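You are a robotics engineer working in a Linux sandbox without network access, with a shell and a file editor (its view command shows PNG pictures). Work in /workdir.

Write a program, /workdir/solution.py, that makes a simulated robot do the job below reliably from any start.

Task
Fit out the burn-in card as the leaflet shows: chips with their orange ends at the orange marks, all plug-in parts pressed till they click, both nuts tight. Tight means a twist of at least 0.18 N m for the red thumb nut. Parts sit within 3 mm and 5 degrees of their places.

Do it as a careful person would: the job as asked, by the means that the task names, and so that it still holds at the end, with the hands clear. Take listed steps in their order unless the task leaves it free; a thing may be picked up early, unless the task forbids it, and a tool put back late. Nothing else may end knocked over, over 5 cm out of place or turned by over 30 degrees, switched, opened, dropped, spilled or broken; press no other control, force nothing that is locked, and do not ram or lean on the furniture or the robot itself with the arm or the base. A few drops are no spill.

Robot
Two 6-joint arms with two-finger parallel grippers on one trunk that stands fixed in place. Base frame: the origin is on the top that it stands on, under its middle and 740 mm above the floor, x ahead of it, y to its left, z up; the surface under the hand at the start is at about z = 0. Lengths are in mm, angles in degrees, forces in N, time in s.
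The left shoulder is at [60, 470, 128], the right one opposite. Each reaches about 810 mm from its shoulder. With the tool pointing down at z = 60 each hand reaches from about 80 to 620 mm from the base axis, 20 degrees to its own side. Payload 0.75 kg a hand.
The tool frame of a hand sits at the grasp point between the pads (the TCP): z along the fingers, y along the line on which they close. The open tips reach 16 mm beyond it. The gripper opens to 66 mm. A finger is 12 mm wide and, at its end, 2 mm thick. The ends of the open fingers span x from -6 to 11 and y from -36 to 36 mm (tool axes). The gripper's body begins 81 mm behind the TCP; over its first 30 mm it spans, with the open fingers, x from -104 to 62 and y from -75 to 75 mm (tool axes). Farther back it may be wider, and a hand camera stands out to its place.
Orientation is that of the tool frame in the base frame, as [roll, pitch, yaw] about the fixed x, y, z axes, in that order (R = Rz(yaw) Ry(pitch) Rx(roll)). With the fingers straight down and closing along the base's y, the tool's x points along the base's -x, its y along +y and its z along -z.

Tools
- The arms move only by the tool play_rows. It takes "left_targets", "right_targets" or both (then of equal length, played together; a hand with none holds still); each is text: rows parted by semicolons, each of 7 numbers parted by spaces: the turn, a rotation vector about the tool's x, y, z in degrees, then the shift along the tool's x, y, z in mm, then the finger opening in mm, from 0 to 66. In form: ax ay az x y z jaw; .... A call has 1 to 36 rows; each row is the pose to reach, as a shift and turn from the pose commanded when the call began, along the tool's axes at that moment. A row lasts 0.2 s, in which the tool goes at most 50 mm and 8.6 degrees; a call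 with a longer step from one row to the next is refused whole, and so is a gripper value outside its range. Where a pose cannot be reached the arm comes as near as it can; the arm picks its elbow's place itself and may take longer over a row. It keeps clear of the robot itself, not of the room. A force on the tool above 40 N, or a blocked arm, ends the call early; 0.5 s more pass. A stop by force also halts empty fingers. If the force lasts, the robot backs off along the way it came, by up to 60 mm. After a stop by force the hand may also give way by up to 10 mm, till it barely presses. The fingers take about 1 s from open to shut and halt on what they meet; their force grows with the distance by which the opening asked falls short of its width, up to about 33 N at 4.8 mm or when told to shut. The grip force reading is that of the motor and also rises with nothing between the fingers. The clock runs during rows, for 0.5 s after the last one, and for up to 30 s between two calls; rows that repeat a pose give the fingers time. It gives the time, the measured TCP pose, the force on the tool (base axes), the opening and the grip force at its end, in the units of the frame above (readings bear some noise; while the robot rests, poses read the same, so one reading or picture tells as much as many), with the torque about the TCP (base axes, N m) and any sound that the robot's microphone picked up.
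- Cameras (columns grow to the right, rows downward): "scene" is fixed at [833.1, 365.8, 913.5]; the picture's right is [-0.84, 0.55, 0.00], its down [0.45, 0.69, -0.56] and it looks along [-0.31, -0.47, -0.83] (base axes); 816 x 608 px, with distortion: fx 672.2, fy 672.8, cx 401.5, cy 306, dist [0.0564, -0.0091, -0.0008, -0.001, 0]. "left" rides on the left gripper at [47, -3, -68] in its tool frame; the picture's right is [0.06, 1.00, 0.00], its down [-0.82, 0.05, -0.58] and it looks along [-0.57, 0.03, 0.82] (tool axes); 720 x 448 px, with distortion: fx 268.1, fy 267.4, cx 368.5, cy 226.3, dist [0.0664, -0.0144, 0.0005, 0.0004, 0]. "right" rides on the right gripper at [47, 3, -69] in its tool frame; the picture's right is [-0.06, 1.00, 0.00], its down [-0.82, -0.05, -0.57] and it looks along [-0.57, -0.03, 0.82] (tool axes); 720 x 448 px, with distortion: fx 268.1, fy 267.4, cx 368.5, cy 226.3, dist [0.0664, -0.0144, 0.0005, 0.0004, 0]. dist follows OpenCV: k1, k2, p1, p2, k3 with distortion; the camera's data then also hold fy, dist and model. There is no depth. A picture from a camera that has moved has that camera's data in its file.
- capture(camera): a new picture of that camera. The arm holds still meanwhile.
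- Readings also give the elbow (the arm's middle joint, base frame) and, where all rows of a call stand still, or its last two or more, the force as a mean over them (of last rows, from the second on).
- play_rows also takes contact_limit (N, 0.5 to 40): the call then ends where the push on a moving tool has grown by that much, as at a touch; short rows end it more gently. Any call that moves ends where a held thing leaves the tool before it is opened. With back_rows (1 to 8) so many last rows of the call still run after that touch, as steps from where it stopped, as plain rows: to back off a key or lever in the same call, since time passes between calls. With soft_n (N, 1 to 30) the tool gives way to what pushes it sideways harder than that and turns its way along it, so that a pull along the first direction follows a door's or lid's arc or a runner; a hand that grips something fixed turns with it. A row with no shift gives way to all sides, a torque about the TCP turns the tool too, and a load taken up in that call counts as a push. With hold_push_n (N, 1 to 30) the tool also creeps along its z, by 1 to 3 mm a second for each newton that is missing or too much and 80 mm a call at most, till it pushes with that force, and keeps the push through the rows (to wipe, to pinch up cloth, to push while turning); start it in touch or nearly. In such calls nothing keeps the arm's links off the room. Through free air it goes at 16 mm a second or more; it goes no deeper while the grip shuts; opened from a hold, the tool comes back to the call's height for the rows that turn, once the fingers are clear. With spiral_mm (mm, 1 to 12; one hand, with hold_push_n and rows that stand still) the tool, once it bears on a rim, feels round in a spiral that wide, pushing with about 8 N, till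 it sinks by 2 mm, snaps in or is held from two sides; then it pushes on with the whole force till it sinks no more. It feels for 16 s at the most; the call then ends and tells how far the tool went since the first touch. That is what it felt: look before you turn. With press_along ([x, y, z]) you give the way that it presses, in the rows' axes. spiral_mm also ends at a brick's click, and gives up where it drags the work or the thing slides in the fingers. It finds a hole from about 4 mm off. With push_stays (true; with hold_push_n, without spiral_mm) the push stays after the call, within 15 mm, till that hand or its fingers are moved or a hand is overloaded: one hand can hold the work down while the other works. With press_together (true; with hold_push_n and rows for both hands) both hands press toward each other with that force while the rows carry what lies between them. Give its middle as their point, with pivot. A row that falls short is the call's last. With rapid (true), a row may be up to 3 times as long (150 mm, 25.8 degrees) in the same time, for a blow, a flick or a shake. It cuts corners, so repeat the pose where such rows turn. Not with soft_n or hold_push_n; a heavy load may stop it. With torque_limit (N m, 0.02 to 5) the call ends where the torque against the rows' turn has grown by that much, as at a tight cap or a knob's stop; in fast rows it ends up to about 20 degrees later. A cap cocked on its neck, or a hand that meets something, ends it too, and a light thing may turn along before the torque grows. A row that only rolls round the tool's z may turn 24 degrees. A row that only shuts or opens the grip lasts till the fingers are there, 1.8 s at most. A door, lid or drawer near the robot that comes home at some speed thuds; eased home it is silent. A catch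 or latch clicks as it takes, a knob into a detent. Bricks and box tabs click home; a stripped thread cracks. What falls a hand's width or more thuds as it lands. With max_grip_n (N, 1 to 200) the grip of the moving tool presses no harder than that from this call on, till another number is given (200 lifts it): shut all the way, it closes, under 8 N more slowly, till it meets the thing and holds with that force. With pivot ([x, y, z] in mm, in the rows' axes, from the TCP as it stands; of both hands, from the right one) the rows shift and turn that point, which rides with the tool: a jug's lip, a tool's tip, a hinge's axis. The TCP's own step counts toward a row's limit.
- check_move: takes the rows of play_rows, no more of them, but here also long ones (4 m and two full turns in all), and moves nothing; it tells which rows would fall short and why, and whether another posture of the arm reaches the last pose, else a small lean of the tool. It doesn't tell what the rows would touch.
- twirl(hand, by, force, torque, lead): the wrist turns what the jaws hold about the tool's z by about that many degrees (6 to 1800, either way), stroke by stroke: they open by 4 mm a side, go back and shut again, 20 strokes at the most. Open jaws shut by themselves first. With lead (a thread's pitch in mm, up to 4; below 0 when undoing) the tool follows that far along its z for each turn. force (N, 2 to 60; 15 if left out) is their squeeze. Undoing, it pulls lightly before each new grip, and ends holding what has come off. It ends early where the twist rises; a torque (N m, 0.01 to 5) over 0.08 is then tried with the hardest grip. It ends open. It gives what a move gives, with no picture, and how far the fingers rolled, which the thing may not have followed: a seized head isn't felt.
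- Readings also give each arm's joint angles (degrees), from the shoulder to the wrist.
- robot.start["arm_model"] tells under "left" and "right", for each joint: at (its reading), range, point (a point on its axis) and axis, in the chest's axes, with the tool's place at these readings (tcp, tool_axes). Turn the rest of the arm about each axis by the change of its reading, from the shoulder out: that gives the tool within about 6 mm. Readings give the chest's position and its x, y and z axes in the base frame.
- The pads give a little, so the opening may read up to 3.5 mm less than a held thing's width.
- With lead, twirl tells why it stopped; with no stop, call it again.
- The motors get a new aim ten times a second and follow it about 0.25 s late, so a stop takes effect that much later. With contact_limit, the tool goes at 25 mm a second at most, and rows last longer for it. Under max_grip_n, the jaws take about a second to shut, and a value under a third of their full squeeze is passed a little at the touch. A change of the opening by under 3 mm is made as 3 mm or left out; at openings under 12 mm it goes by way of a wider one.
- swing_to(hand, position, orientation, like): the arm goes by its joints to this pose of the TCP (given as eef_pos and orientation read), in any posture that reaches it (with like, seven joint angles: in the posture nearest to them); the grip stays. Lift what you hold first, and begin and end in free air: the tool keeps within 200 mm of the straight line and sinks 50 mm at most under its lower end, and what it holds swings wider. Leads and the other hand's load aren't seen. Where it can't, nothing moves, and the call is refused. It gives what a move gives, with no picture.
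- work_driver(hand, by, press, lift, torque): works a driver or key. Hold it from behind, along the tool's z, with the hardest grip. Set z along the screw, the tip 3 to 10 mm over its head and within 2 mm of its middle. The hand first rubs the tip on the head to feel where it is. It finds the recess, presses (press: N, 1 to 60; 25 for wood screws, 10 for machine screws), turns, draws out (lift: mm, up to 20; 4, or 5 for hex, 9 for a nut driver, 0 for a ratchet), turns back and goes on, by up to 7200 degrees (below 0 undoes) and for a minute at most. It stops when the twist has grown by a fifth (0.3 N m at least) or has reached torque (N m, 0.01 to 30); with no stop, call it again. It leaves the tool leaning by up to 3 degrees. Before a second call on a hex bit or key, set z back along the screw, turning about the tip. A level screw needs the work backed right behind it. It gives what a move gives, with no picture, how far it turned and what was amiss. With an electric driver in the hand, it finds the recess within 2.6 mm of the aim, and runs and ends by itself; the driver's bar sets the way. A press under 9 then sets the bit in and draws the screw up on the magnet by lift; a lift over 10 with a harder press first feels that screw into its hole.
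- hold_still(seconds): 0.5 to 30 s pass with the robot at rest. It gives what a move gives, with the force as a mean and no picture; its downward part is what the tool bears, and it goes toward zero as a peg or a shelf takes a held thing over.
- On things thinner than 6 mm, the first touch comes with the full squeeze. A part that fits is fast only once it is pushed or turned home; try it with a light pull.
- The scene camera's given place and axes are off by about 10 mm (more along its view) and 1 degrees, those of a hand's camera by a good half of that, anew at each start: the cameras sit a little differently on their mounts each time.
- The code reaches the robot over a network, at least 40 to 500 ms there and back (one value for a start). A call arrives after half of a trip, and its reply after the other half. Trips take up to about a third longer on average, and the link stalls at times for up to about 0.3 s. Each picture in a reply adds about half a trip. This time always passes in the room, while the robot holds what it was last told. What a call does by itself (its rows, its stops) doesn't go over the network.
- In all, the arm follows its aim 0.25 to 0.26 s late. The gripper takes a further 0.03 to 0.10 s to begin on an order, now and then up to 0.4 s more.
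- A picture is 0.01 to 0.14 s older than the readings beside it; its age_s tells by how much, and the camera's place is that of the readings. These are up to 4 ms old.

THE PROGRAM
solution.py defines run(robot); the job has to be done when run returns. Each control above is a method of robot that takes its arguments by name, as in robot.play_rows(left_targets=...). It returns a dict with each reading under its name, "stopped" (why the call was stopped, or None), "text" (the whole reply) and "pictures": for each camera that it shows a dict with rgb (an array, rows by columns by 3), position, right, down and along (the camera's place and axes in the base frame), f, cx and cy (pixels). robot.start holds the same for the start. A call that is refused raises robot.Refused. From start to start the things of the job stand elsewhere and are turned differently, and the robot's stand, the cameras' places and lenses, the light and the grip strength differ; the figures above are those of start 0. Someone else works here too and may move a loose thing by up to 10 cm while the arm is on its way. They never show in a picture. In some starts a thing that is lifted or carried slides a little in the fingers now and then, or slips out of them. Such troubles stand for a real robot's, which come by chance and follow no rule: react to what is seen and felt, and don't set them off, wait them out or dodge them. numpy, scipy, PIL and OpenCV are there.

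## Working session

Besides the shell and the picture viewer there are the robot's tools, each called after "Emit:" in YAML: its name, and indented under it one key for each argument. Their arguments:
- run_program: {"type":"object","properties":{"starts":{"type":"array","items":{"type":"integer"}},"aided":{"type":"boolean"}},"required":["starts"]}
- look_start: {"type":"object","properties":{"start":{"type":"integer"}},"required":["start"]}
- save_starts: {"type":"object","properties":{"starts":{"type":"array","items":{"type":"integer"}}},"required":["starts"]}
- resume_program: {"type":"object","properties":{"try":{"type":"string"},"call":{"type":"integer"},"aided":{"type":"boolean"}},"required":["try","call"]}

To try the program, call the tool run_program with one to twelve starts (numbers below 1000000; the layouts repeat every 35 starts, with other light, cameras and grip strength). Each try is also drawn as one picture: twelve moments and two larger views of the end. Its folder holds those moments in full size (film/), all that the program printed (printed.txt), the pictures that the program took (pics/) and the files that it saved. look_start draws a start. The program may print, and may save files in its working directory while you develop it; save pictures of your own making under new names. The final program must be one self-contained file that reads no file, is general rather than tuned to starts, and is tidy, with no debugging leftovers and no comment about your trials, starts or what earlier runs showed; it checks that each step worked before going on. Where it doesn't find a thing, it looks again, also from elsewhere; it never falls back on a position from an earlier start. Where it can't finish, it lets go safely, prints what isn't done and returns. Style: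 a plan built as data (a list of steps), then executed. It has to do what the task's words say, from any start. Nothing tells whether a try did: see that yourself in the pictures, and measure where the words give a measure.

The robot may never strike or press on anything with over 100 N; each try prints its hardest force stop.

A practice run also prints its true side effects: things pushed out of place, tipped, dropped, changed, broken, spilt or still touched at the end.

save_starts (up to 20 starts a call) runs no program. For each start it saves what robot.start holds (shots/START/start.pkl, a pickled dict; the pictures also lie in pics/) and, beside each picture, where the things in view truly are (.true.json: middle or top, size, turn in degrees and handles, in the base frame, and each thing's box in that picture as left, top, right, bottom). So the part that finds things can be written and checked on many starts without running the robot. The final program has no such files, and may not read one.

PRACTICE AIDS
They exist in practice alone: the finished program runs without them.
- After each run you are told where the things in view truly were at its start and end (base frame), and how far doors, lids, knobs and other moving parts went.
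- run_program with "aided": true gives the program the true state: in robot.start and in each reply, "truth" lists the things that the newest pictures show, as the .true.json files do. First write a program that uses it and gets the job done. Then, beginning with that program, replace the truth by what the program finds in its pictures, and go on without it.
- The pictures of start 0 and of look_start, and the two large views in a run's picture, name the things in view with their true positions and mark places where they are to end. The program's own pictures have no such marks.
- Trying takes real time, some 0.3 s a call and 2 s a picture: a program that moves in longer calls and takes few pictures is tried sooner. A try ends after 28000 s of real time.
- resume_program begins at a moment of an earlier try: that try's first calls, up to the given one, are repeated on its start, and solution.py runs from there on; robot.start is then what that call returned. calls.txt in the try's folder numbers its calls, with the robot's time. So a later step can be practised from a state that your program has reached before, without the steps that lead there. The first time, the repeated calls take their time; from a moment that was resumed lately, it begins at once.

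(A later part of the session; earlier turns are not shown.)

```bash
cd /workdir; cat src/85_handling.py src/87_fitting.py
```

```text
# ---------------------------------------------------------------- picking up and setting down


def centred(hold, grasp):
    """A part's pose in the hand once the pads have squared and centred it, given the grasp that was meant."""
    slide = offset(inv(grasp), hold)
    return nudge(inv(grasp), slide * (1, 0, 1, 0, 1, 0))


def descend(arm, tool, up, depth, point=TIP):
    """Takes a point of the tool down along `up` to a pose, in stages that are short enough for the shoulder's arc.

    Gives how far it has stayed above it.
    """
    stray = depth * np.linalg.norm(unit(arm.slopes(point)[:3, 1]) + up)
    for height in np.linspace(depth, 0, int(stray / 2.4) + 2)[1:]:
        goal = shift(height * up) @ tool
        arm.trim(goal, point, .6)
        if arm.lower(carry(goal, point)[2], point) > 2.5:
            break
    return arm.height(point) - carry(tool, point)[2]


def pick(bench, part, move):
    """Takes a part, aiming by a last look at it."""
    arm, up = bench.use(move.arm.side), upward(part.pose)
    arm.travel(arm.model.joints(shift(HOVER * up) @ part.pose @ move.grasp), bench.space(), OPEN)
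    view = arm.capture()
    check_neighbours(bench, view, part)
    if (seen := measure(bench, part, view)) is None:
        part.oriented = False
        raise Mishap(f"the {part.kind.name} is not where it was")
    tool = seen @ move.grasp
    depth = part.kind.solid(seen)[:, 2].max() - carry(tool, finger_points(0))[:, 2].min()
    arm.approach(tool, TIP, depth + 4, move.width + GAPE)
    left = descend(arm, tool, up, depth)
    if left < -1.5:
        arm.hang(carry(tool, TIP)[2], TIP)
    LOG.append(dict(tag="note", what="pick", error=offset(tool @ shift(TIP), arm.tool @ shift(TIP)), depth=depth))
    if left > 2.5:
        part.oriented = False
        raise Mishap(f"the fingers met something beside the {part.kind.name}")
    arm.grip(0)
    if not -5 < arm.width - move.width < 2.5:
        arm.grip(max(arm.width, move.width) + GAPE)
        part.oriented = False
        raise Mishap(f"the fingers did not close on the {part.kind.name} as they should")
    arm.part, arm.held_width, arm.clicked = part, move.width, False
    arm.grasped = arm.hold = centred(inv(arm.tool) @ seen, move.grasp)
    bench.parts.remove(part)
    if part.kind is BAR and 12 < seen[2, 3] < 30 and not bench.fixtures:
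        bench.fixtures.append(BAR.solid(shift(0, 0, -BAR.size[2]) @ seen))  # its supports
    arm.glide(shift(HOVER * up) @ tool, 12)


def sight_hold(bench, arm, view):
    """Measures how the part sits between the fingers. It is taken to have slid only where that fits clearly better."""
    kind, tool = arm.part.kind, arm.tool
    if arm.width < arm.held_width - 5:
        raise Mishap(f"the {kind.name} has slipped out of the fingers")
    part = Part(kind, tool @ arm.hold)
    view = view.unmasked(view.pose).without([other.solid() for other in bench.parts if other.may_hide(part, view.eye)], 4)
    axes = np.kron(np.eye(2), tool[:3, :3])

    def fit(hold, spread, radii=(4, 3, 2, 2)):
        found = fit_edges([view], kind.edges, tool @ hold, axes @ np.diag(spread) ** 2 @ axes.T, radii, least=4.)
        if kind is BAR:  # from the hand, its ends show too poorly to tell a slide along it
            found.pose = found.pose @ shift(X * (carry(inv(found.pose) @ tool, TIP) - carry(inv(arm.grasped), TIP)))
        return found

    slides = [(x, 0, z, 0, angle, 0) for x, z, angle in steps_around(1, (4, 4, 5)) * (2.5, 2.5, 1.5 if kind is BAR else 5)]
    holds = nudge(arm.grasped, np.array(slides))
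    likeliest = np.argsort(-match(view, kind, tool @ holds)[0])[:8]
    held = max(fit(arm.grasped, [1.5, .5, 1.5, .5, 1, .5]), fit(arm.hold, [.5, .3, .5, .3, .5, .3], (1.5, 1.5)),
               key=lambda fit: fit.hits)
    slid = max((fit(hold, [2, .5, 2, .5, 4, .5]) for hold in [arm.grasped, *holds[likeliest]]),
               key=lambda fit: fit.hits * fit.share - .2 * np.linalg.norm(offset(tool @ arm.grasped, fit.pose)))
    LOG.append(dict(tag="hold", kind=kind.name, was=arm.grasped, hold=inv(tool) @ held.pose, slid=inv(tool) @ slid.pose, tool=tool, hits=[(f.hits, f.seen) for f in (held, slid)]))
    if slid.hits > 1.15 * held.hits + 3 and slid.share > max(held.share + .15, .45):
        arm.grasped = arm.hold = inv(tool) @ slid.pose
    else:
        arm.hold = inv(tool) @ held.pose if held.share > .35 else arm.grasped


def sight_card(bench, arm, view, card):
    """Where the card stands by a picture from close by, in the arm's own reckoning; as it was last known, if it is hidden."""
    solids = [part.solid() for part in bench.parts] + ([arm.part.kind.solid(arm.tool @ arm.hold)] if arm.part else [])
    views = [view.without(solids)]
    fit = fit_edges(views, card_edges, card, [1.5, 1.5, 1.5, .3, .3, .4], (7, 5, 3, 2, 2))
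    if fit.seen < 16:
        return card
    if fit.share < .55:
        starts = [card @ shift(x, y, 0) @ turn(2, yaw / 3) for x, y, yaw in steps_around(7, (2, 2, 1))]
        fit = best_fit(views, card_edges, starts, [6, 6, 1.5, .3, .3, 2], (10, 7, 5, 3, 2, 2), .65)
    LOG.append(dict(tag="cardfit", pose=fit.pose, hits=fit.hits, seen=fit.seen))
    if fit.share < .5 or fit.hits < 8:
        bench.card_lost = True
        raise Mishap("the card is not where it was")
    if (np.array(apart(level(fit.pose), bench.card)) > (3.5, 1)).any():
        bench.move_card(fit.pose)
    return fit.pose


def foot_of(arm):
    """The middle of the held part's lower face, in the tool's frame."""
    pose = arm.tool @ arm.hold
    up = upward(pose)
    return carry(inv(arm.tool), pose[:3, 3] + up * ((arm.part.kind.solid(pose) - pose[:3, 3]) @ up).min())


def bring(bench, arm, place, height):
    """Carries the held part to some height over a place."""
    arm.travel(arm.model.joints(shift(0, 0, height) @ place @ inv(arm.hold)), bench.space())


def let_go(bench, arm, pose):
    """Opens the fingers and lifts the hand off the part, which is left at that pose."""
    part = arm.part
    arm.relax()
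    arm.grip(arm.held_width + GAPE - 2)
    arm.part, part.pose = None, pose
    bench.parts.append(part)
    with contextlib.suppress(Mishap):  # the next travel begins by lifting, too
        arm.rise(HOVER - 5, 8)
    return part


def set_down(bench, arm, place):
    """Stands the held part on the table or a tray."""
    bring(bench, arm, place, HOVER)
    sight_hold(bench, arm, arm.capture())
    tool, foot = place @ inv(arm.hold), foot_of(arm)
    arm.approach(tool, foot, 6)
    arm.trim(tool, foot, 1.2)
    left = arm.lower(carry(tool, foot)[2] - 5, foot) - 5
    LOG.append(dict(tag="down", error=offset(tool, arm.tool), left=left))
    if left > 6:
        raise Mishap(f"something lies where the {arm.part.kind.name} was to be set down")
    return let_go(bench, arm, shift(offset(tool, arm.tool)[:3] * (1, 1, 0)) @ place)


def put_aside(bench, arm):
    """Sets the held part down wherever the hand can do so most easily, or at worst where it came from."""
    part, space, origin = arm.part, bench.space(), arm.part.pose
    sight_hold(bench, arm, arm.capture())
    pose = arm.tool @ arm.hold
    places = np.vstack([origin[None], bench.places(Part(part.kind, pose), anyhow=True)])
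    grasp = Grasps(inv(arm.hold)[None], np.array([arm.held_width]), np.zeros(1))
    for lift in (0, 4, 10):
        costs = hold_costs(arm, space, shift(0, 0, lift) @ places, grasp, .25)[:, 0]
        costs += apart(pose, places)[0] / 400 + (places[:, 2, 2] < .5) * (.3 + part.kind.squat)
        costs[0] += 5
        if np.isfinite(costs).any():
            return set_down(bench, arm, places[costs.argmin()])
    raise Mishap(f"there is nowhere to set the {part.kind.name} down")


def clear_away(bench, part, pose):
    """Moves an inspected part well away from a pose. Tells whether a hand could."""
    places = bench.places(part, anyhow=True)
    move = plan_move(list(bench.arms.values()), bench.space(part), part, places[apart(pose, places)[0] > 120], [], .25)
    if move:
        pick(bench, part, move)
        set_down(bench, move.arm, move.place)
    return bool(move)


def loose_parts(bench, pose):
    """The parts that are not fitted yet, nearest to a pose first."""
    return sorted((part for part in bench.parts if not part.site), key=lambda part: apart(part.pose, pose)[0])


def fetch(bench, kind, seat):
    """Brings a loose part into a hand in a grasp that suits a seat. Gives the arm, and the seat as that grasp turns it."""
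    for part in loose_parts(bench, bench.card @ seat)[::-1]:
        if part.kind is not kind and bench.on_card(part.pose[:3, 3]):
            inspect(bench, part)
            clear_away(bench, part, bench.card)
    loose = [part for part in loose_parts(bench, bench.card @ seat) if part.kind is kind]
    if not loose:
        raise Mishap(f"the {kind.name} is not to be found")
    loose = [part for part in loose if bench.on_card(part.pose[:3, 3])] or loose
    for part in loose:
        for _ in range(10):
            if not inspect(bench, part):
                if clear_away(bench, part, part.pose):
                    continue
                break
            goals = bench.card @ seat @ kind.equals
            moves = (plan_move(list(bench.arms.values()), bench.space(part), part, goals, bench.places(part, anyhow), 1.)
                     for anyhow in (False, True))
            move = next(filter(None, moves), None)
            LOG.append(dict(tag="move", kind=kind.name, pose=part.pose, move=move and (move.arm.side, move.grasp, move.width, move.place, move.final, move.cost)))
            if move is None:
                break
            pick(bench, part, move)
            if move.final:
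                return move.arm, inv(bench.card) @ move.place
            set_down(bench, move.arm, move.place)
    for part in loose_parts(bench, loose[0].pose)[1:3]:
        if part.kind is not BAR and apart(part.pose, loose[0].pose)[0] < 100:
            inspect(bench, part)
            if clear_away(bench, part, loose[0].pose):
                break
    raise Mishap(f"no hand can get at the {kind.name}")


# ---------------------------------------------------------------- fitting parts to the card

GAP = 3.5  # how far over a rim or a stud a part is lined up
HOPS = ((0, 0), (0, 0), (1, 0), (-1, 0), (0, .9), (0, -.9), (1, .9), (-1, -.9), (1, -.9), (-1, .9), (2, 0), (-2, 0))
HELD_PUSHES = (14, 18, 21, 24)
BARE_PUSHES = ((12, 18, 24, 30), (12, 20, 38), (12, 20, 48))  # three tries, as a stop by force may cut one short


def line_up(bench, arm, card, seat, rim):
    """Holds the part just over a rim that lies that high above its seat. Gives the card's pose as it was last seen."""
    for _ in range(5):
        view, before = arm.capture(), arm.tool
        sight_hold(bench, arm, view)
        card, q = sight_card(bench, arm, view, card), arm.model.joints(bench.card @ seat @ inv(arm.hold))
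        if not (arm.reaches(q) and bench.space().clearance(arm.model.frames(q), finger_points(arm.width), 0) > -2.5):
            raise Mishap(f"the {arm.part.kind.name} has slid too far in the fingers")
        arm.approach(shift(0, 0, rim) @ card @ seat @ inv(arm.hold), foot_of(arm), GAP)
        if apart(before, arm.tool)[0] < 4:
            return card
    raise Mishap(f"the {arm.part.kind.name} does not line up with its place")


def proud(arm, place):
    """How far the held part's highest corner is from being down at a place."""
    return (arm.part.kind.solid(arm.tool @ arm.hold) - arm.part.kind.solid(place))[:, 2].max()


def entries(bench, arm, seat, rim, push=0):
    """Lowers the held part past a rim, feeling for the way in. Yields its place whenever it seems to have entered."""
    card, depth = bench.card, 4 if push else np.clip(rim - 4, 6, 11)
    bring(bench, arm, card @ seat, rim + 22)
    for along, across in HOPS:
        card = line_up(bench, arm, card, seat, rim)
        place, tool, foot = card @ seat, card @ seat @ inv(arm.hold), foot_of(arm)
        floor, sideways = carry(tool, foot)[2], unit(tool[:3, 1] * (1, 1, 0))
        tool = shift(across * sideways + along * np.cross(sideways, Z) + rim * Z) @ tool
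        arm.trim(tool, foot, turning=min(2, arm.part.kind.size[0] / 57))
        LOG.append(dict(tag="line", hop=(along, across), error=offset(tool @ shift(foot), arm.tool @ shift(foot))))
        arm.lower(floor + rim - depth, foot)
        touch, aim = arm.height(foot) - floor, arm.aim
        LOG.append(dict(tag="touch", below=rim - touch, error=offset(tool @ shift(foot), arm.tool @ shift(foot))))
        if touch > rim + 5:
            arm.part.oriented = False
            bench.lost.append(place[:3, 3])
            raise Mishap(f"the {arm.part.kind.name} meets something over its place")
        if push:
            arm.press(arm.tool, push, foot)
        sight_hold(bench, arm, arm.capture())
        LOG.append(dict(tag="touch", below=rim - arm.height(foot) + floor, corner=rim - proud(arm, place), error=offset(tool @ shift(foot), arm.tool @ shift(foot)), clicked=arm.clicked))
        if arm.clicked or proud(arm, place) < rim - (.7 if push else min(.45 * depth, 3.5)):
            yield place
        arm.ease(aim, rest=0)
        arm.hang(floor + rim + GAP, foot)


def press_home(arm, point, pushes):
    """Presses harder and harder, till a click is heard, the tool strays, or the force is too much for the arm."""
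    contact = arm.tool
    with contextlib.suppress(Mishap):
        for force in pushes:
            if arm.clicked or arm.part and np.linalg.norm(arm.force) > 35:
                break
            arm.press(contact, force, point, 3 if arm.part else 1)
            strayed = carry(arm.tool, point) - carry(contact, point)
            LOG.append(dict(tag="press", force=force, strayed=strayed, read=arm.force, clicked=arm.clicked))
            if np.linalg.norm(strayed[:2]) > 1.8 or strayed[2] < -8:
                break


def sight_seat(bench, arm, view, part, seat):
    """Measures a part on the card. Gives how it is nudged off its seat, or None where it is not there."""
    card = sight_card(bench, arm, view, bench.card)
    part.pose = card @ inv(bench.card) @ part.pose
    seen = measure(bench, part, view, (1.5, 1.5, .7, .5, .5, 2))
    part.pose = bench.card @ inv(card) @ (part.pose if seen is None else seen)
    LOG.append(dict(tag="off", error=None if seen is None else offset(card @ seat, seen)))
    return None if seen is None else offset(card @ seat, seen)


def sits_right(bench, part, seat, views):
    """Whether a part sits right, by the last picture or else by new ones. If it does not, it counts as loose."""
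    for fresh in (not views, True, True):
        if fresh:
            look_anew(bench, part.pose[:3, 3], 150, views)
        part.pose = bench.card @ seat
        off = sight_seat(bench, bench.active, views[-1], part, seat)
        if off is not None and np.linalg.norm(off[:3]) < 2.5 and np.linalg.norm(off[3:5 + (part.kind is not NUT)]) < 4:
            return True
    bench.done.discard(part.site)
    part.site, part.oriented = None, False
    return False


def tamp(bench, part, seat):
    """Presses a part that stands in its socket with the shut fingertips. Tells whether it is home.

    A click between two calls goes unheard, so a part that is fully down and bears the hardest push is home, too.
    """
    pokes, arms = Grasps.pokes(part.kind), list(bench.arms.values())
    costs = np.array([hold_costs(arm, bench.space(part), part.pose[None], pokes, 2.)[0] for arm in arms])
    which, how = np.unravel_index(costs.argmin(), costs.shape)
    arm, poke = bench.use(arms[which].side), inv(bench.card) @ part.pose @ pokes.poses[how]
    arm.travel(arm.model.joints(shift(0, 0, HOVER) @ bench.card @ poke), bench.space(), OPEN)
    tool, arm.clicked, down = sight_card(bench, arm, arm.capture(), bench.card) @ poke, False, False
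    arm.grip(0)
    for pushes in BARE_PUSHES:
        arm.approach(tool, TIP, 6)
        arm.trim(tool, TIP, .5)
        left = arm.lower(carry(tool, TIP)[2] - 5, TIP) - 5
        LOG.append(dict(tag="note", what="tamp", left=left, over=left + offset(bench.card @ seat, part.pose)[2], lean=np.degrees(np.arccos(-tool[2, 2]))))
        if standing := -3.5 < left < 4:
            down |= abs(left + offset(bench.card @ seat, part.pose)[2]) < 1.3
            press_home(arm, TIP, pushes)
        arm.relax()
        if arm.clicked or not standing:
            break
        arm.rise(12, 8)
        arm.regain_aim()
    with contextlib.suppress(Mishap):
        arm.rise(HOVER, 8)
    return arm.clicked or down


def found_in(bench, step):
    """The part that already stands in a step's place, the right way round; or None."""
    seats = bench.card @ step.seat @ step.kind.equals
    for part in loose_parts(bench, seats[0])[:1]:
        if part.kind is step.kind and apart(part.pose, seats[0])[0] < 10 and inspect(bench, part):
            off = offset(seats, part.pose)
            if ((np.linalg.norm(off[:, :2], axis=1) < 2.5) & (np.linalg.norm(off[:, 3:], axis=1) < 6)).any():
                return part
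    return None


def insert(bench, step):
    """Sets a part into its socket and presses it till it clicks, with bare fingertips if the grip does not manage."""
    arm, seat = fetch(bench, step.kind, step.seat)
    for place in entries(bench, arm, seat, step.rim, 10):
        press_home(arm, foot_of(arm), HELD_PUSHES)
        left = proud(arm, place)
        LOG.append(dict(tag="note", what="pressed", left=left, clicked=arm.clicked))
        if arm.clicked or left < min(4.5, step.rim - 1.5):
            part = let_go(bench, arm, shift(0, 0, 0 if arm.clicked else left) @ bench.card @ seat)
            if arm.clicked or tamp(bench, part, seat):
                return part
            part.oriented = False
            break
    raise Mishap(f"the {step.kind.name} does not click into {step.name}")


def plug_in(bench, step):
    part = found_in(bench, step)
    if part is None or not tamp(bench, part, step.seat):
        part = insert(bench, step)
    part.pose, part.site = bench.card @ step.seat, step.name


def lower_on(bench, step):
    """Lowers a part over what is to keep it in place, lets go, and sees that it sits right."""
    arm, seat = fetch(bench, step.kind, step.seat)
    for place in entries(bench, arm, seat, step.rim):
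        foot, tool = foot_of(arm), place @ inv(arm.hold)
        if (left := arm.height(foot) - carry(tool, foot)[2]) > 10:
            descend(arm, tool, Z, left, foot)
        arm.lower(carry(tool, foot)[2] - 3, foot)
        LOG.append(dict(tag="note", what="laid", left=proud(arm, place), error=offset(place, arm.tool @ arm.hold)))
        if offset(place, arm.tool @ arm.hold)[2] < 2.5:
            part = let_go(bench, arm, bench.card @ seat)
            if sits_right(bench, part, seat, [arm.capture()]):
                return part
            break
    raise Mishap(f"the {step.kind.name} does not go down at {step.name}")


def lay_on(bench, step):
    part = found_in(bench, step)
    if part is None or not sits_right(bench, part, step.seat, []):
        part = lower_on(bench, step)
    part.site, part.seat = step.name, step.seat


def check_sinks(bench, _):
    """Nothing holds the heat sinks down yet, and later they cannot be put right."""
    for part in [part for part in bench.parts if part.kind is SINK and part.site]:
        if not sits_right(bench, part, part.seat, []):
            raise Mishap("a heat sink has shifted")
```

```bash
cd /workdir; cat src/88_nuts.py src/90_plan.py src/42_parts.py src/45_hand.py
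```

```text
# ---------------------------------------------------------------- turning the nuts

ROLL = np.eye(6)[5]
STROKE = (-160., 160.)  # of the wrist's roll
FREE_TURN = 1900.  # brings a nut to just over the bar; with both there, the bar stays level as they are tightened
TIGHT = .38  # N m at the wrist, whose own friction takes up to a quarter of that
AXLE = TIP * Z  # the point between the fingertips that the roll leaves in place
AXLE_HEIGHT = 80.  # there upright pads cover a nut all its way down, and clear the bar


def stand_over(bench, nut):
    """Sets open fingers around a nut on its stud, as upright as an arm can, with the wrist's roll on the stud's axis."""
    lean, azimuth = (v.ravel() for v in np.meshgrid(np.arange(0, 21, 2), np.arange(0, 360, 20)))
    stances = shift(.3 * lean[:, None] * Z) @ turn(2, azimuth) @ turn(1, 180 + lean) @ shift(-AXLE)
    stud, space, options = (*STUDS[nut.site], AXLE_HEIGHT), bench.space(nut), []
    for arm in bench.arms.values():
        q = arm.model.joints(shift(carry(bench.card, stud)) @ stances) * (1 - ROLL)
        for k in np.nonzero(within_limits(q, 4))[0]:
            options.append((lean[k] + 20 * stretch(q[k]) + 8 * ramp(q[k, 4], 30, 8) + 4 * arm.aversion(q[k] + STROKE[0] * ROLL), arm, q[k]))
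    for _, arm, q in sorted(options, key=lambda option: option[0]):
        frames = arm.model.frames(q + np.arange(0, 360, 30)[:, None] * ROLL)
        if (space.clearance(frames, finger_points(NUT.size[0] + GAPE)[:1], 0) > 0).all():
            break
    else:
        raise Mishap("no hand can stand over the nut")
    arm, q = bench.use(arm.side), q + STROKE[0] * ROLL
    stance = shift(-carry(bench.card, stud)) @ arm.model.tool(q)
    arm.travel(q - 6 * SHOULDER, bench.space(), OPEN)
    tool = shift(carry(sight_card(bench, arm, arm.capture(), bench.card), stud)) @ stance
    LOG.append(dict(tag="note", what="stance", side=arm.side, q=q, lean=np.degrees(np.arccos(np.clip(-tool[2, 2], -1, 1)))))
    arm.approach(tool, AXLE, 22, NUT.size[0] + GAPE)
    if descend(arm, tool, Z, 18, AXLE) > 4:
        raise Mishap("the fingers met something beside the nut")
    return arm, tool


def astray(arm, tool):
    """Whether the fingertips are too far from where a stance has them."""
    error = carry(arm.tool, AXLE) - carry(tool, AXLE)
    LOG.append(dict(tag="note", what="axle", error=error))
    return np.linalg.norm(error[:2]) > 2 or not -3 < error[2] < 2


def clasp(bench, arm, tool, nut, squeeze):
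    """Winds the open hand back for a stroke, clear of the bar, and shuts it on the nut."""
    height = carry(tool, AXLE)[2]
    if arm.height(AXLE) < height - 3:
        arm.hang(height, AXLE)
    wind(arm, STROKE[0])
    for tries in range(6):
        if not astray(arm, tool):
            break
        arm.hang(height, AXLE)
        if tries or astray(arm, tool):
            arm.trim(tool, AXLE, .6, 0.)
    else:
        raise Mishap("the hand does not keep its place at the nut")
    arm.grip(0, squeeze)
    if abs(arm.width - NUT.size[0]) > 5:
        if arm.width < NUT.size[0] / 2 and not nut.turned:
            bench.forget(nut)
        unhand(arm)
        raise Mishap("the fingers did not close on the nut as they should")


def wind(arm, angle):
    """Rolls the wrist's aim to an angle, the other joints slack lest they sag. Gives the twist that is left, in N m."""
    arm.play([np.where(ROLL, roll, arm.slack()) for roll in (arm.aim, angle)], rest=1)
    return np.radians(arm.aim - arm.q - arm.lag(arm.q, True))[5] * arm.STIFFNESS[5]


def unhand(arm):
    arm.play([np.where(ROLL, arm.q, arm.aim)])
    arm.grip(NUT.size[0] + GAPE - 2)


def run_down(bench, step):
    """Turns a nut down its stud, with a grip so light that it slips if the nut meets the bar early."""
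    nut = bench.fitted(step.after)
    while nut.turned < FREE_TURN:
        arm, tool = stand_over(bench, nut)
        while nut.turned < FREE_TURN and arm.aim_known:
            clasp(bench, arm, tool, nut, 4)
            with contextlib.suppress(Mishap):
                wind(arm, min(STROKE[1], STROKE[0] + FREE_TURN - nut.turned + 20))
            nut.turned += max(arm.q[5] - STROKE[0], 120)
            LOG.append(dict(tag="note", what="stroke", width=arm.width, turned=nut.turned))
            unhand(arm)
        arm.rise(HOVER, 8)


def tighten(bench, step):
    """Turns a nut on in short steps, with the hardest grip, till it takes the full twist; and sees that it is down."""
    nut = bench.fitted(step.after)
    arm, tool = stand_over(bench, nut)
    for _ in range(10):
        clasp(bench, arm, tool, nut, 200)
        twists = [0.]
        while twists[-1] < TIGHT and arm.aim[5] < STROKE[1]:
            onward = np.clip(45 * (TIGHT + .1 - twists[-1]), 4, 20) if len(twists) > 1 else 8
            twists.append(wind(arm, min(arm.aim[5] + onward, STROKE[1])))
        clear_of_bar = arm.height(AXLE) > carry(tool, AXLE)[2] - 5
        LOG.append(dict(tag="note", what="twists", twists=np.round(twists, 2).tolist(), error=carry(arm.tool, AXLE) - carry(tool, AXLE)))
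        unhand(arm)
        if twists[-1] >= TIGHT and clear_of_bar:
            break
    else:
        raise Mishap("the nut does not get tight")
    arm.rise(HOVER, 8)
    nut.pose = bench.card @ step.seat
    off = sight_seat(bench, arm, arm.capture(), nut, step.seat)
    if off is not None and off[2] > 3:
        raise Mishap("the nut binds before it is down")


# ---------------------------------------------------------------- the plan

TRIES = 8  # for each step


@dataclass(eq=False)
class Step:
    """One line of the plan."""
    name: str
    action: callable
    kind: Kind = None
    seat: np.ndarray = None  # the pose of the fitted part in the card's frame
    rim: float = 0.  # how high over its seat the part meets what keeps it in place
    after: str = None  # the step whose work this one finishes

    def __str__(self):
        return f"{self.kind.name} at {self.name}" if self.kind else self.name


def seat_of(kind, place, foot, yaw=0):
    return shift(*place[:2], BOARD_Z + foot - kind.foot) @ turn(2, yaw)


def plugging(name, kind, foot=1.4, yaw=0):
    return Step(name, plug_in, kind, seat_of(kind, SOCKETS[name], foot, yaw), SOCKETS[name][4] - foot)


def laying(name, kind, place, foot, rim, yaw=0):
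    """The heights of the part's foot and of the rim count from the board."""
    return Step(name, lay_on, kind, seat_of(kind, place, foot, yaw), rim - foot)


def find_bearings(bench, _):
    bench.clear_view()
    bench.take_bearings()


def calibrate(bench, step):
    bench.calibrate(step.name.split()[1])


def find_all(bench, _):
    recognise(bench, list(survey(bench)))
    search(bench)


PLAN = [
    Step("find the card", find_bearings),
    Step("calibrate left arm", calibrate),
    Step("calibrate right arm", calibrate),
    Step("find the parts", find_all),
    *[plugging(name, CHIP, foot=.7) for name in ("U1", "U2", "U3", "U4")],
    *[laying(f"the top of {name}", SINK, SOCKETS[name], 10.4, 15.5) for name in ("U1", "U2", "U3", "U4")],
    Step("check the heat sinks", check_sinks),
    laying("the studs", BAR, np.mean(list(STUDS.values()), 0), 38.4, STUD_TOP - BOARD_Z, yaw=90),
    *[laying(name, NUT, place, 55.4, STUD_TOP - BOARD_Z) for name, place in STUDS.items()],
    *[Step(f"run the nut at {name} down", run_down, after=name) for name in ("S1", "S2")],
    *[Step(f"{verb} the nut at {name}", tighten, seat=seat_of(NUT, STUDS[name], 48.4), after=name)
      for verb in ("tighten", "retighten") for name in ("S2", "S1")],
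    plugging("R1", YELLOW_LOAD),
    plugging("R2", RED_LOAD),
    plugging("R3", WHITE_LOAD),
    plugging("R4", BLUE_LOAD),
    plugging("F1", FUSE, yaw=90),
    plugging("F2", FUSE, yaw=90),
    plugging("K1", RELAY, yaw=90),
    plugging("J1", PLUG),
    plugging("J2", PLUG),
]


def free_hands(bench):
    """Gets the hands empty and into free air."""
    arm = max(bench.arms.values(), key=lambda arm: (bool(arm.part), arm is bench.active))
    if arm.part:
        arm.relax()
        arm.grip(0)
        if arm.width < arm.held_width - 5:
            bench.lost.append((arm.tool @ arm.hold)[:3, 3])
            arm.part = None
    elif 10 < arm.width < OPEN - 5 and arm.jaw < arm.width - 3:
        arm.grip(arm.width + GAPE)
    if carry(arm.tool, TIP)[2] < STUD_TOP + 20:
        arm.rise(HOVER, 8)
    if bench.card_lost:
        bench.find_card_again()
    if arm.part:
        put_aside(bench, bench.use(arm.side))


def recover(bench):
    """Makes ready for another try."""
    if "find the card" in bench.done:
        free_hands(bench)
    if "find the parts" in bench.done:
        search(bench)


def withdraw(bench):
    """Sets down whatever is held, and parks both hands."""
    for _ in range(TRIES * ("find the card" in bench.done)):
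            free_hands(bench)
            bench.use(None)
            return


def run(robot):
    bench, mishaps, troubled = Bench(robot), collections.Counter(), False
    while (undone := [step for step in PLAN if step.name not in bench.done]) and mishaps[undone[0]] < TRIES:
        step = undone[0]
        try:
            if troubled:
                recover(bench)
            troubled = False
            step.action(bench, step)
            bench.note_done(step.name)
        except Exception as mishap:  # whatever it is, the hands have to be freed
            print(f"{step}: {mishap}")
            bench.note_mishap()
            mishaps[step], troubled = mishaps[step] + 1, True
    withdraw(bench)
    print("Not done: " + "; ".join(map(str, undone)) if undone else "The card is fitted out.")


# ---------------------------------------------------------------- the parts

TURNS = np.array([frame(x, y, np.cross(x, y)) for x, y in itertools.product(np.vstack([np.eye(3), -np.eye(3)]), repeat=2)
                  if x @ y == 0])


def block(pose, size):
    return carry(pose, CORNERS * size)


@dataclass(eq=False)
class Kind:
    """A kind of part: a prism about its z, which points up once it is fitted."""
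    name: str
    colour: str
    size: tuple
    count: int
    sides: int = 4
    bevel: float = .35
    marks: tuple = ()  # level patches: x, y, z, length, width, colour
    holes: tuple = ()  # through holes along z: x, diameter
    hub: float = 0.  # how far a collar stands out below
    fins: int = 0  # plates across x, whose tips are all there is of the top
    label: tuple = None  # what tells the top from the other faces: length, width, and its ink
    shade: float = None  # tells drab kinds apart: the log of their brightness against the ground
    clarity: float = 1.  # how well it stands out in pictures
    halves: int = 2  # in how many turns about z it fits its place
    flips: bool = False  # whether it also fits upside down
    closings: tuple = (0, 1, 2)  # the axes along which fingers can close on it

    def __post_init__(self):
        self.size = np.array(self.size, float)
        angles = np.arange(self.sides) * 360 / self.sides
        normals = carry(turn(2, angles), [X])[:, 0]
        ring = carry(turn(2, angles + 180 / self.sides), [X])[:, 0] / np.cos(np.pi / self.sides)
        tops, feet = ((ring + way * Z) * (self.size - self.bevel) / 2 for way in (1, -1))
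        self.corners = np.vstack([tops, feet])
        lines = [line for k in range(self.sides) for line in (
            (tops[k - 1], tops[k], Z, normals[k]), (feet[k - 1], feet[k], -Z, normals[k]),
            (feet[k], tops[k], normals[k], normals[(k + 1) % self.sides]))]
        counts = [int(np.clip(np.linalg.norm(b - a) / 3.5, 2, 30)) for a, b, _, _ in lines]
        combs = [self.fins > 0 and m[2] > .5 and abs(n[1]) > .5 for _, _, m, n in lines]
        counts = np.where(combs, self.fins, counts)
        self.rims = Edges.join([Edges.line(a, b, m + n, count, trim=1.06 if comb else .85)
                                for (a, b, m, n), count, comb in zip(lines, counts, combs)])
        self.rim_faces = np.repeat([line[2:] for line in lines], counts, 0)
        self.details = [(1, edges) for x, y, z, length, width, _ in self.marks
                        for _, _, edges in rectangle(x, y, z, length, width, [3] * 4, (0, 0, 0))]
        ring = carry(turn(2, np.arange(0, 360, 30)), [X])[:, 0]
        self.details += [(way, Edges((x, 0, z) + diameter / 2 * ring, np.cross(Z, ring), ring, 0 * ring))
                         for x, diameter in self.holes for way, z in ((1, self.size[2] / 2), (-1, self.foot))]
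        self.skin = np.vstack([self.rims.points[::2], self.solid(np.eye(4))])
        # Turns that leave the outline nearly as it is, and those after which the part fits its place just as well.
        self.lookalikes = TURNS[np.abs(np.abs(TURNS[:, :3, :3]) @ self.size - self.size).max(1) < 4.5]
        self.equals = turn(2, np.arange(self.halves) * 360 / self.halves)
        if self.flips:
            self.equals = np.vstack([self.equals, self.equals @ turn(0, 180)])

    def facing(self, eyes):
        """For each rim point, the cosines under which its two faces are seen."""
        return (unit(eyes[..., None, :] - self.rims.points)[..., None, :] * self.rim_faces).sum(-1)

    def silhouette(self, eye):
        facing = self.facing(eye)
        edges = self.rims.only(facing.prod(1) < 0)
        edges.tint = np.full_like(edges.tint, 1 / 3)
        return edges

    def edges(self, eye):
        facing = self.facing(eye)
        creases = (facing.min(1) > .25) & (np.abs((self.rim_faces[:, 0] * self.rim_faces[:, 1]).sum(1)) < .1)
        end_on = np.abs((unit(eye - self.rims.points) * self.rims.along).sum(1)) > .94
        seen = [self.rims.only(((facing.prod(1) < 0) | creases) & ~end_on)]
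        return Edges.join(seen + [e for way, e in self.details if way * unit(eye - e.points[0])[2] > .3])

    def rests(self):
        """The distinct ways to lie on a level top, as turns."""
        ways = []
        for way in TURNS:
            twins = self.lookalikes if self.label else self.equals
            if not any(np.allclose((way @ twin)[2, :3], old[2, :3]) for twin in twins for old in ways):
                ways.append(way)
        return np.array(ways)

    def tops(self):
        """The turns between which only a look at the top can decide."""
        if self.marks:
            return self.lookalikes
        return np.array(list({tuple(np.round(way[:3, 2])): way for way in self.lookalikes}.values()))

    @property
    def squat(self):
        """Whether it lies best the way that it is fitted."""
        return self.size[2] < self.size[:2].min()

    @property
    def foot(self):
        return -self.size[2] / 2 - self.hub

    def solid(self, pose):
        patches = [(0, 0, self.foot, *self.size[:2] / 2)] + [mark[:5] for mark in self.marks]
        patches = [block(pose @ shift(x, y, z), (length, width, 0)) for x, y, z, length, width in patches]
        return np.concatenate([carry(pose, self.corners), *patches], -2)

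    def set_on(self, poses, height):
        """The poses, raised or lowered till the part's lowest point is at that height."""
        return shift((height - self.solid(poses)[..., 2].min(-1))[..., None] * Z) @ poses


# Inks: the colours that they add, and a window (across, along; in half millimetres) that their strokes never fill.
DARK_INK, PALE_INK = ((-.6, -.4, 0), (3, 15)), ((.5, .5, 0), (3, 15))
GOLD, FIN_TIPS = ((.2, .2, -.4), (15, 3)), ((.2, .2, 0), (15, 15))
CHIP = Kind("chip", "chip", (34, 25.5, 12.6), 4, bevel=0, halves=1,
            marks=((-2.27, 0, 8.5, 18.1, 18.1, "dark"), (13.65, 0, 6.3, 6.7, 25.5, "orange")))
SINK = Kind("heat sink", "drab", (44, 35.8, 28.4), 4, bevel=0, fins=10, label=(36, 26, FIN_TIPS), shade=-1.3, clarity=.9)
BAR = Kind("clamp bar", "drab", (262, 20, 10), 1, bevel=0, holes=((-118, 10), (118, 10)), shade=.15, clarity=.65, flips=True, closings=(1,))
NUT = Kind("thumb nut", "red", (29, 29, 12), 2, sides=12, bevel=0, holes=((0, 8.5),), hub=4., halves=12, closings=(0,))
YELLOW_LOAD = Kind("yellow load module", "yellow", (28, 18, 28), 1, label=(5, 12, DARK_INK))
RED_LOAD = Kind("red load module", "red", (28, 18, 28), 1, label=(5, 12, PALE_INK))
WHITE_LOAD = Kind("white load module", "drab", (28, 18, 28), 1, label=(5, 12, DARK_INK), shade=.22, clarity=.85)
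BLUE_LOAD = Kind("blue load module", "blue", (28, 18, 28), 1, label=(5, 12, PALE_INK))
FUSE = Kind("fuse holder", "orange", (24, 13, 26), 2, label=(15, 6, DARK_INK))
RELAY = Kind("relay", "drab", (30, 22, 34), 1, label=(20, 7, DARK_INK), shade=0.)
PLUG = Kind("shorting plug", "drab", (24, 13, 26), 2, label=(17, 4, GOLD), shade=-1.)
KINDS = [BAR, CHIP, SINK, NUT, YELLOW_LOAD, RED_LOAD, WHITE_LOAD, BLUE_LOAD, FUSE, RELAY, PLUG]


@dataclass(eq=False)
class Part:
    """A part that has been found. Till it is `oriented`, any lookalike of its pose may be the true one."""
    kind: Kind
    pose: np.ndarray
    oriented: bool = False
    site: str = None  # where on the card it has been fitted
    seat: np.ndarray = None  # and its pose there, in the card's frame
    turned: float = 0.  # how far a nut has been run down

    def solid(self):
        return self.kind.solid(self.pose)

    def core(self):
        """Points along the part's middle line."""
        length = self.kind.size[0] - self.kind.size[1]
        return carry(self.pose, np.linspace(-length / 2, length / 2, 1 + int(length / 5))[:, None] * X)

    def may_hide(self, other, eye):
        nearer = np.linalg.norm(self.pose[:3, 3] - eye) < np.linalg.norm(other.pose[:3, 3] - eye)
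        return nearer and self.solid()[:, 2].max() > other.solid()[:, 2].min() + 4

    def overlaps(self, other):
        return any((np.abs(carry(inv(one.pose), two.core())) < one.kind.size / 2 + two.kind.size.min() / 5).all(1).any()
                   for one, two in ((self, other), (other, self)))


# ---------------------------------------------------------------- the hand

OPEN = 66.
TIP = np.array([3.4, 0, 16.5])
# Each finger as its camera sees it, y counted outward from the pad: knuckle, tip (three corners), inner rim.
FINGER_OUTLINES = {
    -1: np.array([(15.9, 18.9, -22), (8., 2.4, 16.5), (8., -.2, 16.5), (-1.5, -.3, 16.5), (-20.1, 4.9, -35)]),
    1: np.array([(16.5, 18.5, -22), (8.5, 1.4, 16.9), (8.5, .3, 16.9), (-1.2, .1, 16.3), (-19.8, 5.4, -35)]),
}
# Sections through a finger: z, least and greatest x, thickness.
FINGER_SECTIONS = ((16.5, -1.5, 8.3, 2.3), (11, -3.5, 9.5, 5), (5.5, -5.5, 10.5, 7.5), (0, -7, 11.5, 10),
                   (-8, -10.5, 13, 13), (-16, -14, 15, 16.5), (-25, -18, 17, 20), (-35, -22, 20, 24),
                   (-47, -27, 25, 29), (-60, -30, 28, 29))
HAND_BODY = np.array(
    [(x, y, z) for x, z in ((-40, -105), (-40, -76), (-17, -76), (6, -76), (28, -76), (28, -105))
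     for y in np.linspace(-77, 77, 8)]
    + [(x, y, z) for x, z in ((42, -68), (59, -73), (60, -96)) for y in (-12, 12)]
    + [(x, y, z) for x, z in ((-60, -105), (-80, -98), (-96, -89), (-107, -106), (-118, -124)) for y in (-22, 0, 22)])
# The line of sight that runs just clear of the fingertips, as a frame whose z points along it.
SIGHT = shift(47, 0, -68) @ turn(1, -18)


def finger_outline(side, opening):
    return (FINGER_OUTLINES[side] + (0, opening / 2, 0)) * (1, side, 1)


def finger_edges(opening):
    pieces, dark = [], (-.33,) * 3
    for side in (-1, 1):
        knuckle, outer, inner, lower, rim = finger_outline(side, opening)
        pieces += [Edges.line(outer, knuckle, (1, side, 1), 14, dark, .9),
                   Edges.line(inner, lower, (0, -side, .5), 5, dark, .7),
                   Edges.line(lower, rim, (-.5, -side, 0), 14, dark, .9)]
    return Edges.join(pieces)


def mask_fingers(view, tool, opening, margin):
    """Marks the pixels that the hand itself takes up."""
    view.free[:4] = 0
    for side in (-1, 1):
        pixels = view.project(carry(tool, finger_outline(side, opening)))
        below = pixels[-1] + 600 * unit(pixels[-1] - pixels[-2])
        beside = pixels[0] + (600 * side, -10)
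        shape = np.round(np.vstack([beside, pixels, below, (beside[0], below[1])])).astype(np.int32)
        cv2.fillPoly(view.free, [shape], 0)
        cv2.polylines(view.free, [shape], True, 0, 2 * margin)


def finger_points(opening, shut=None):
    """Points on the room that the fingers sweep between an opening and a narrower one."""
    inner = (opening if shut is None else shut) / 2
    points = []
    for z, low, high, thickness in FINGER_SECTIONS:
        outer = opening / 2 + thickness
        points += [(x, outer, z) for x in np.linspace(low, high, 2 + int((high - low) / 12))]
        points += [(x, y, z) for x in (low, high) for y in (inner, (inner + outer) / 2)]
    return np.vstack([points, np.array(points) * (1, -1, 1)])


def link_points(frames):
    """Points along the middle of the upper arm, the forearm and the wrist, and on both sides where the joints bulge."""
    return np.concatenate([carry(frames[1], [(0, 0, z) for z in (130, 170, 210, 250, 300)] + [(20, y, 240) for y in (-10, 10)]),
                           carry(frames[2], [(0, 0, z) for z in (60, 120, 180, 240)] + [(0, y, -10) for y in (-12, 12)]),
                           carry(frames[3], [(0, y, 100) for y in (-16, 16)]),
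                           carry(frames[-1], [(0, 0, -165), (0, 0, -130)])], -2)
```

```bash
cd /workdir; cp -r src src_bak026; cat src/50_calibration.py; cat tools/selffit3.py; cat tools/lib.py; cat tools/ed.py; cat tools/trayv.py; cat tools/dbg2.py
```

```text
# ---------------------------------------------------------------- calibration


class Calibration:
    """How an arm and its camera truly stand: joint offsets, camera mount and base, six numbers each."""
    SPREAD = np.array([.01, 3, 3, 3, 3, 3, 6, 6, 6, .6, .6, .6, 25, 25, 5, .5, .5, 2])
    SCATTER = np.diag([.3, .3, .3, .06, .06, .06]) ** 2

    def __init__(self, shoulder, mount):
        self.shoulder, self.given_mount = shoulder, mount
        self.values = np.zeros(18)
        self.card_sights, self.finger_sights = [], []

    def base(self, values=None):
        return shift(self.shoulder) @ twist((self.values if values is None else values)[12:])

    def mount(self, values=None):
        return self.given_mount @ twist((self.values if values is None else values)[6:12])

    def frames(self, q):
        base = self.base()
        return [base @ pose for pose in joint_frames(np.zeros(3), q + self.values[:6])]

    def tool(self, q, values=None):
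        values = self.values if values is None else values
        return self.base(values) @ forward(np.zeros(3), q + values[:6])

    def joints(self, tool):
        return inverse(np.zeros(3), inv(self.base()) @ tool) - self.values[:6]

    @staticmethod
    def sight(view, fit, scatter):
        """A fit as seen from the camera, with the weights of its errors."""
        weights = np.linalg.inv(np.linalg.cholesky(np.linalg.inv(fit.information + 1e-4 * np.eye(6)) + scatter))
        return inv(view.pose) @ fit.pose, weights

    def add_card(self, q, view, fit, card):
        self.card_sights.append((q, card, *self.sight(view, fit, self.SCATTER)))
        self.solve()

    def add_fingers(self, view, fit):
        self.finger_sights.append(self.sight(view, fit, self.SCATTER))
        self.solve()

    def solve(self):
        cards = [np.array(column) for column in zip(*self.card_sights)]
        fingers = [np.array(column) for column in zip(*self.finger_sights)]

        def misfits(values):
            out = [values / self.SPREAD]
            if cards:
                q, card, seen, weights = cards
                out.append(weights @ offset(card, self.tool(q, values) @ self.mount(values) @ seen)[..., None])
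            if fingers:
                seen, weights = fingers
                out.append(weights @ untwist(self.mount(values) @ seen)[..., None])
            return np.concatenate([part.ravel() for part in out])

        self.values = least_squares(misfits, self.values, loss="soft_l1", f_scale=2., max_nfev=20).x
from selffit import *
TB=forward(np.array([0,0,128.]),Q); TF=forward(np.array([0,0,128.]),F)
def gap(T,p):
    top=p[0]; S=p[1:].reshape(-1,4); S=np.vstack([S,S*(1,-1,1,1)]); P=carry(T,S[:,:3])
    return (np.hypot(np.hypot(P[...,0],P[...,1]),np.maximum(P[...,2]-top,0))-S[:,3]).min(-1)
g=gap(TB,np.array([35,0,33,-87,162,0,37,-37,143.])); az=heading(TB[:,:3,3]); side=np.array([b[2]=='left' for b in B])
for lo in range(-50,50,10):
    m=(az>=lo)&(az<lo+10); print(lo,m.sum(),g[m].mean().round(1),g[m].std().round(1))
# box base
def gap2(T,p):
    hx,hy,top,cx=p[:4]; S=p[4:].reshape(-1,4); S=np.vstack([S,S*(1,-1,1,1)]); P=carry(T,S[:,:3])
    return (np.sqrt(np.maximum(P[...,0]-hx,0)**2+np.maximum(np.abs(P[...,1])-hy,0)**2+np.maximum(P[...,2]-top,0)**2)-S[:,3]).min(-1)
rng=np.random.default_rng(0)
for K in (2,3,4):
    best=None
    for t in range(25):
        p0=np.concatenate([[rng.uniform(20,70),rng.uniform(20,70),rng.uniform(30,130),0],np.column_stack([rng.uniform(-60,50,K),rng.uniform(0,50,K),rng.uniform(-120,10,K),rng.uniform(40,100,K)]).ravel()])
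        r=least_squares(lambda p:np.concatenate([gap2(TB,p),np.minimum(gap2(TF,p),0)]),p0,loss='soft_l1',f_scale=2,max_nfev=60)
        if best is None or r.cost<best.cost: best=r
    g=gap2(TB,best.x); print(K,'cost',round(best.cost),np.percentile(g,[0,2,10,50,90,98,100]),gap2(TF,best.x).min(),best.x[:3].round()); print(best.x[4:].reshape(-1,4).round())
import glob,pickle,json,sys,os,time
LOG=[]
for _f in sorted(glob.glob('/workdir/src/[0-9]*.py')): exec(compile(open(_f).read(),_f,'exec'))
np.set_printoptions(precision=2,suppress=True,linewidth=200)
def shot(i): return pickle.load(open(f'/workdir/shots/{i}/start.pkl','rb'))
def truth(i):
    seen={}
    for c in ['scene','left','right']:
        for th in json.load(open(f'/workdir/shots/{i}/pics/000_{c}.true.json'))['things']: seen[(th['name'],tuple(th['centre']))]=th
    return list(seen.values())
def save(name,im): cv2.imwrite('/workdir/view/'+name+'.png',np.ascontiguousarray(im[:,:,::-1]))
def tile(T,n):
    T=list(T)
    while len(T)%n: T.append(T[0]*0)
    return np.vstack([np.hstack(T[i:i+n]) for i in range(0,len(T),n)])
def dots(im,uv,col=(255,0,0),s=1,r=1):
    for u in np.reshape(uv,(-1,2)):
        if np.abs(u).max()<3000: cv2.circle(im,(int(((u[0]+.5)*s-.5)*16),int(((u[1]+.5)*s-.5)*16)),int(16*r),col,-1,cv2.LINE_AA,4)
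    return im
def reading(r,side):
    T=shift(r[side+'_eef_pos']); T[:3,:3]=Rotation.from_euler('xyz',r[side+'_orientation'],degrees=True).as_matrix(); return T
SH={'left':np.array([60,470,128.]),'right':np.array([60,-470,128.])}
def logview(d):
    v=View(dict(rgb=cv2.imdecode(d['jpg'],1),right=X,down=Y,along=Z,position=X,f=d['focal'][0],fy=d['focal'][1],cx=d['centre'][0],cy=d['centre'][1],dist=d['dist'])); v.pose=d['pose'].copy(); v.free=cv2.imdecode(d['free'],0); return v
def records(path):
    with open(path,'rb') as f:
        while True:
            try: yield pickle.load(f)
            except EOFError: return
def log(run,name='log'):
    L=list(records(f'/workdir/runs/{run}/{name}.pkl')); return L[0] if isinstance(L[0],list) else L
KN={k.name:k for k in KINDS}
def bench_at(room,d,card=None):
    b=Bench.__new__(Bench); b.card,b.leaflet,b.trays,b.table=(room['card'] if card is None else card),room['leaflet'],room['trays'],room['table']; b.fixtures=[]; b.lost=[]; b.done={s for n,p,s in d["parts"]}
    class A:
        part=None
        def __init__(s,y): s.model=s; s.y=y
        def base(s): return shift(60,s.y,128)
    b.arms={'left':A(470),'right':A(-470)}; b.parts=[Part(KN[n],p.copy(),False,s) for n,p,s in d['parts']]; return b
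def draw(v,kind,poses,h=60,s=2.,centre=None,text=None):
    c=v.project(poses[0][:3,3] if centre is None else centre); o=np.clip(c.astype(int)-h,0,np.array(v.rgb.shape[1::-1])-2*h)
    im=cv2.resize(v.rgb[o[1]:o[1]+2*h,o[0]:o[0]+2*h],None,fx=s,fy=s,interpolation=cv2.INTER_CUBIC)
    for P,col in zip(poses,((255,255,0),(255,0,255),(0,255,0))):
        if P is not None: dots(im,v.project(kind.edges(carry(inv(P),v.eye)).moved(P).points)-o,col,s)
    if text: cv2.putText(im,text,(3,14),0,.45,(255,255,0),1)
    return im
def restore(run,n):
    s=[s for _,s in records(f'/workdir/runs/{run}/states.pkl') if s['n']<=n][-1]; part=lambda p: p and Part(KN[p[0]],*p[1:])
    b=Bench.__new__(Bench); vars(b).update(s['bench'],robot=None,parts=[part(p) for p in s['parts']],arms={})
    for side,d in s['arms'].items():
        a=b.arms[side]=Arm.__new__(Arm); a.model=Calibration.__new__(Calibration); vars(a.model).update(d['model']); vars(a).update(d['rest'],robot=None,part=part(d['part']))
    b.active=b.arms.get(s['active']); return b
STEP={s.name:s for s in PLAN}
_restore=restore
def restore(run,n):
    b=_restore(run,n)
    for s,a in b.arms.items(): a.shunned=[]; a.parked=np.array([25. if s=="left" else -25.,-20,95,0,100,0])
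    return b
def sub(f,*pairs):
    p='/workdir/src/'+f if '/' not in f else '/workdir/'+f; s=open(p).read()
    for a,b in pairs:
        assert a in s,(f,a); s=s.replace(a,b)
    open(p,'w').write(s)
def between(f,a,b,new):
    p='/workdir/src/'+f if '/' not in f else '/workdir/'+f; s=open(p).read(); i=s.index(a); j=len(s) if b is None else s.index(b,i+1)
    open(p,'w').write(s[:i]+new+s[j:])
from lib import *
run=sys.argv[1]; A=log(run); room=[d for d in A if d.get('tag')=='room'][0]; V={d['n']:d for d in A if d.get('tag')=='view'}
T=[]
for n in map(int,sys.argv[2].split(',')):
    k=min(V,key=lambda k:abs(k-n)); v=logview(V[k]); im=v.rgb.copy()
    for pose,size in room['trays']:
        e=Edges.join([e for _,_,e in rectangle(0,0,TRAY_RIM,*size,[40]*4,(-1,0,1))]).moved(pose); P=e.points[v.shows(e.points)]
        dots(im,v.project(P),(255,0,0),1,1)
    cv2.putText(im,str(k),(5,20),0,.6,(255,255,0),2); T.append(im)
save('a',tile(T,2))
print([k for k in V if k<110])
from lib import *
def why(b,part,n=5):
    G=Grasps.of(part.kind); sp=b.space(part); up=upward(part.pose)
    print(part.kind.name,part.pose[:3,3],'up',part.pose[2,:3],'head',heading(part.pose[:3,0]))
    for a in b.arms.values():
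        T=part.pose@G.poses; ok=(np.abs(T[:,:3,1]@up)<.2)&(T[:,:3,2]@up<-.45); q=a.model.joints(T); ab=a.model.joints(shift(HOVER*up)@T)
        lim=within_limits(q,2); lim2=within_limits(ab,2); print(a.side,'dirs',ok.sum(),'limits',(ok&lim).sum(),'above',(ok&lim&lim2).sum())
        rows=[]
        for j in np.nonzero(ok&lim&lim2)[0]:
            fr=a.model.frames(q[j]); w=G.widths[j]; f=finger_points(min(w+GAPE,OPEN),w); lp=link_points(fr)
            rows.append((np.degrees(np.arccos(-T[j,2,2])),w,sp.above(carry(fr[-1],f),2),sp.above(carry(fr[-1],HAND_BODY),7),sp.above(lp,44,False),(lp[:,2]-sp.under(lp,44,False)).argmin(),carry(T[j],f)[:,2].min(),*q[j]))
        R=np.array(rows)
        if len(R): o=np.argsort(-R[:,2:5].min(1)); print(R[o[:n]].round(0))
        elif (ok&np.isfinite(q).all(1)).any():
            k=np.nonzero(ok&np.isfinite(q).all(1))[0]; ex=np.maximum(np.maximum(JOINT_LOW-q[k],q[k]-JOINT_HIGH),np.maximum(JOINT_LOW-ab[k],ab[k]-JOINT_HIGH)).max(1); o=k[np.argsort(ex)[:n]]; print(np.hstack([np.degrees(np.arccos(-T[o,2,2]))[:,None],q[o],ab[o]]).round(0))
if __name__=='__main__':
    b=restore(sys.argv[1],int(sys.argv[2])); at=np.array(eval(sys.argv[3]))
    part=min(b.parts,key=lambda p:np.linalg.norm(p.pose[:2,3]-at)); why(b,part)
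    print('card',b.card[:2,3],'trays',[(t[:2,3].round(),heading(t[:3,0]).round(),s) for t,s in b.trays])
```

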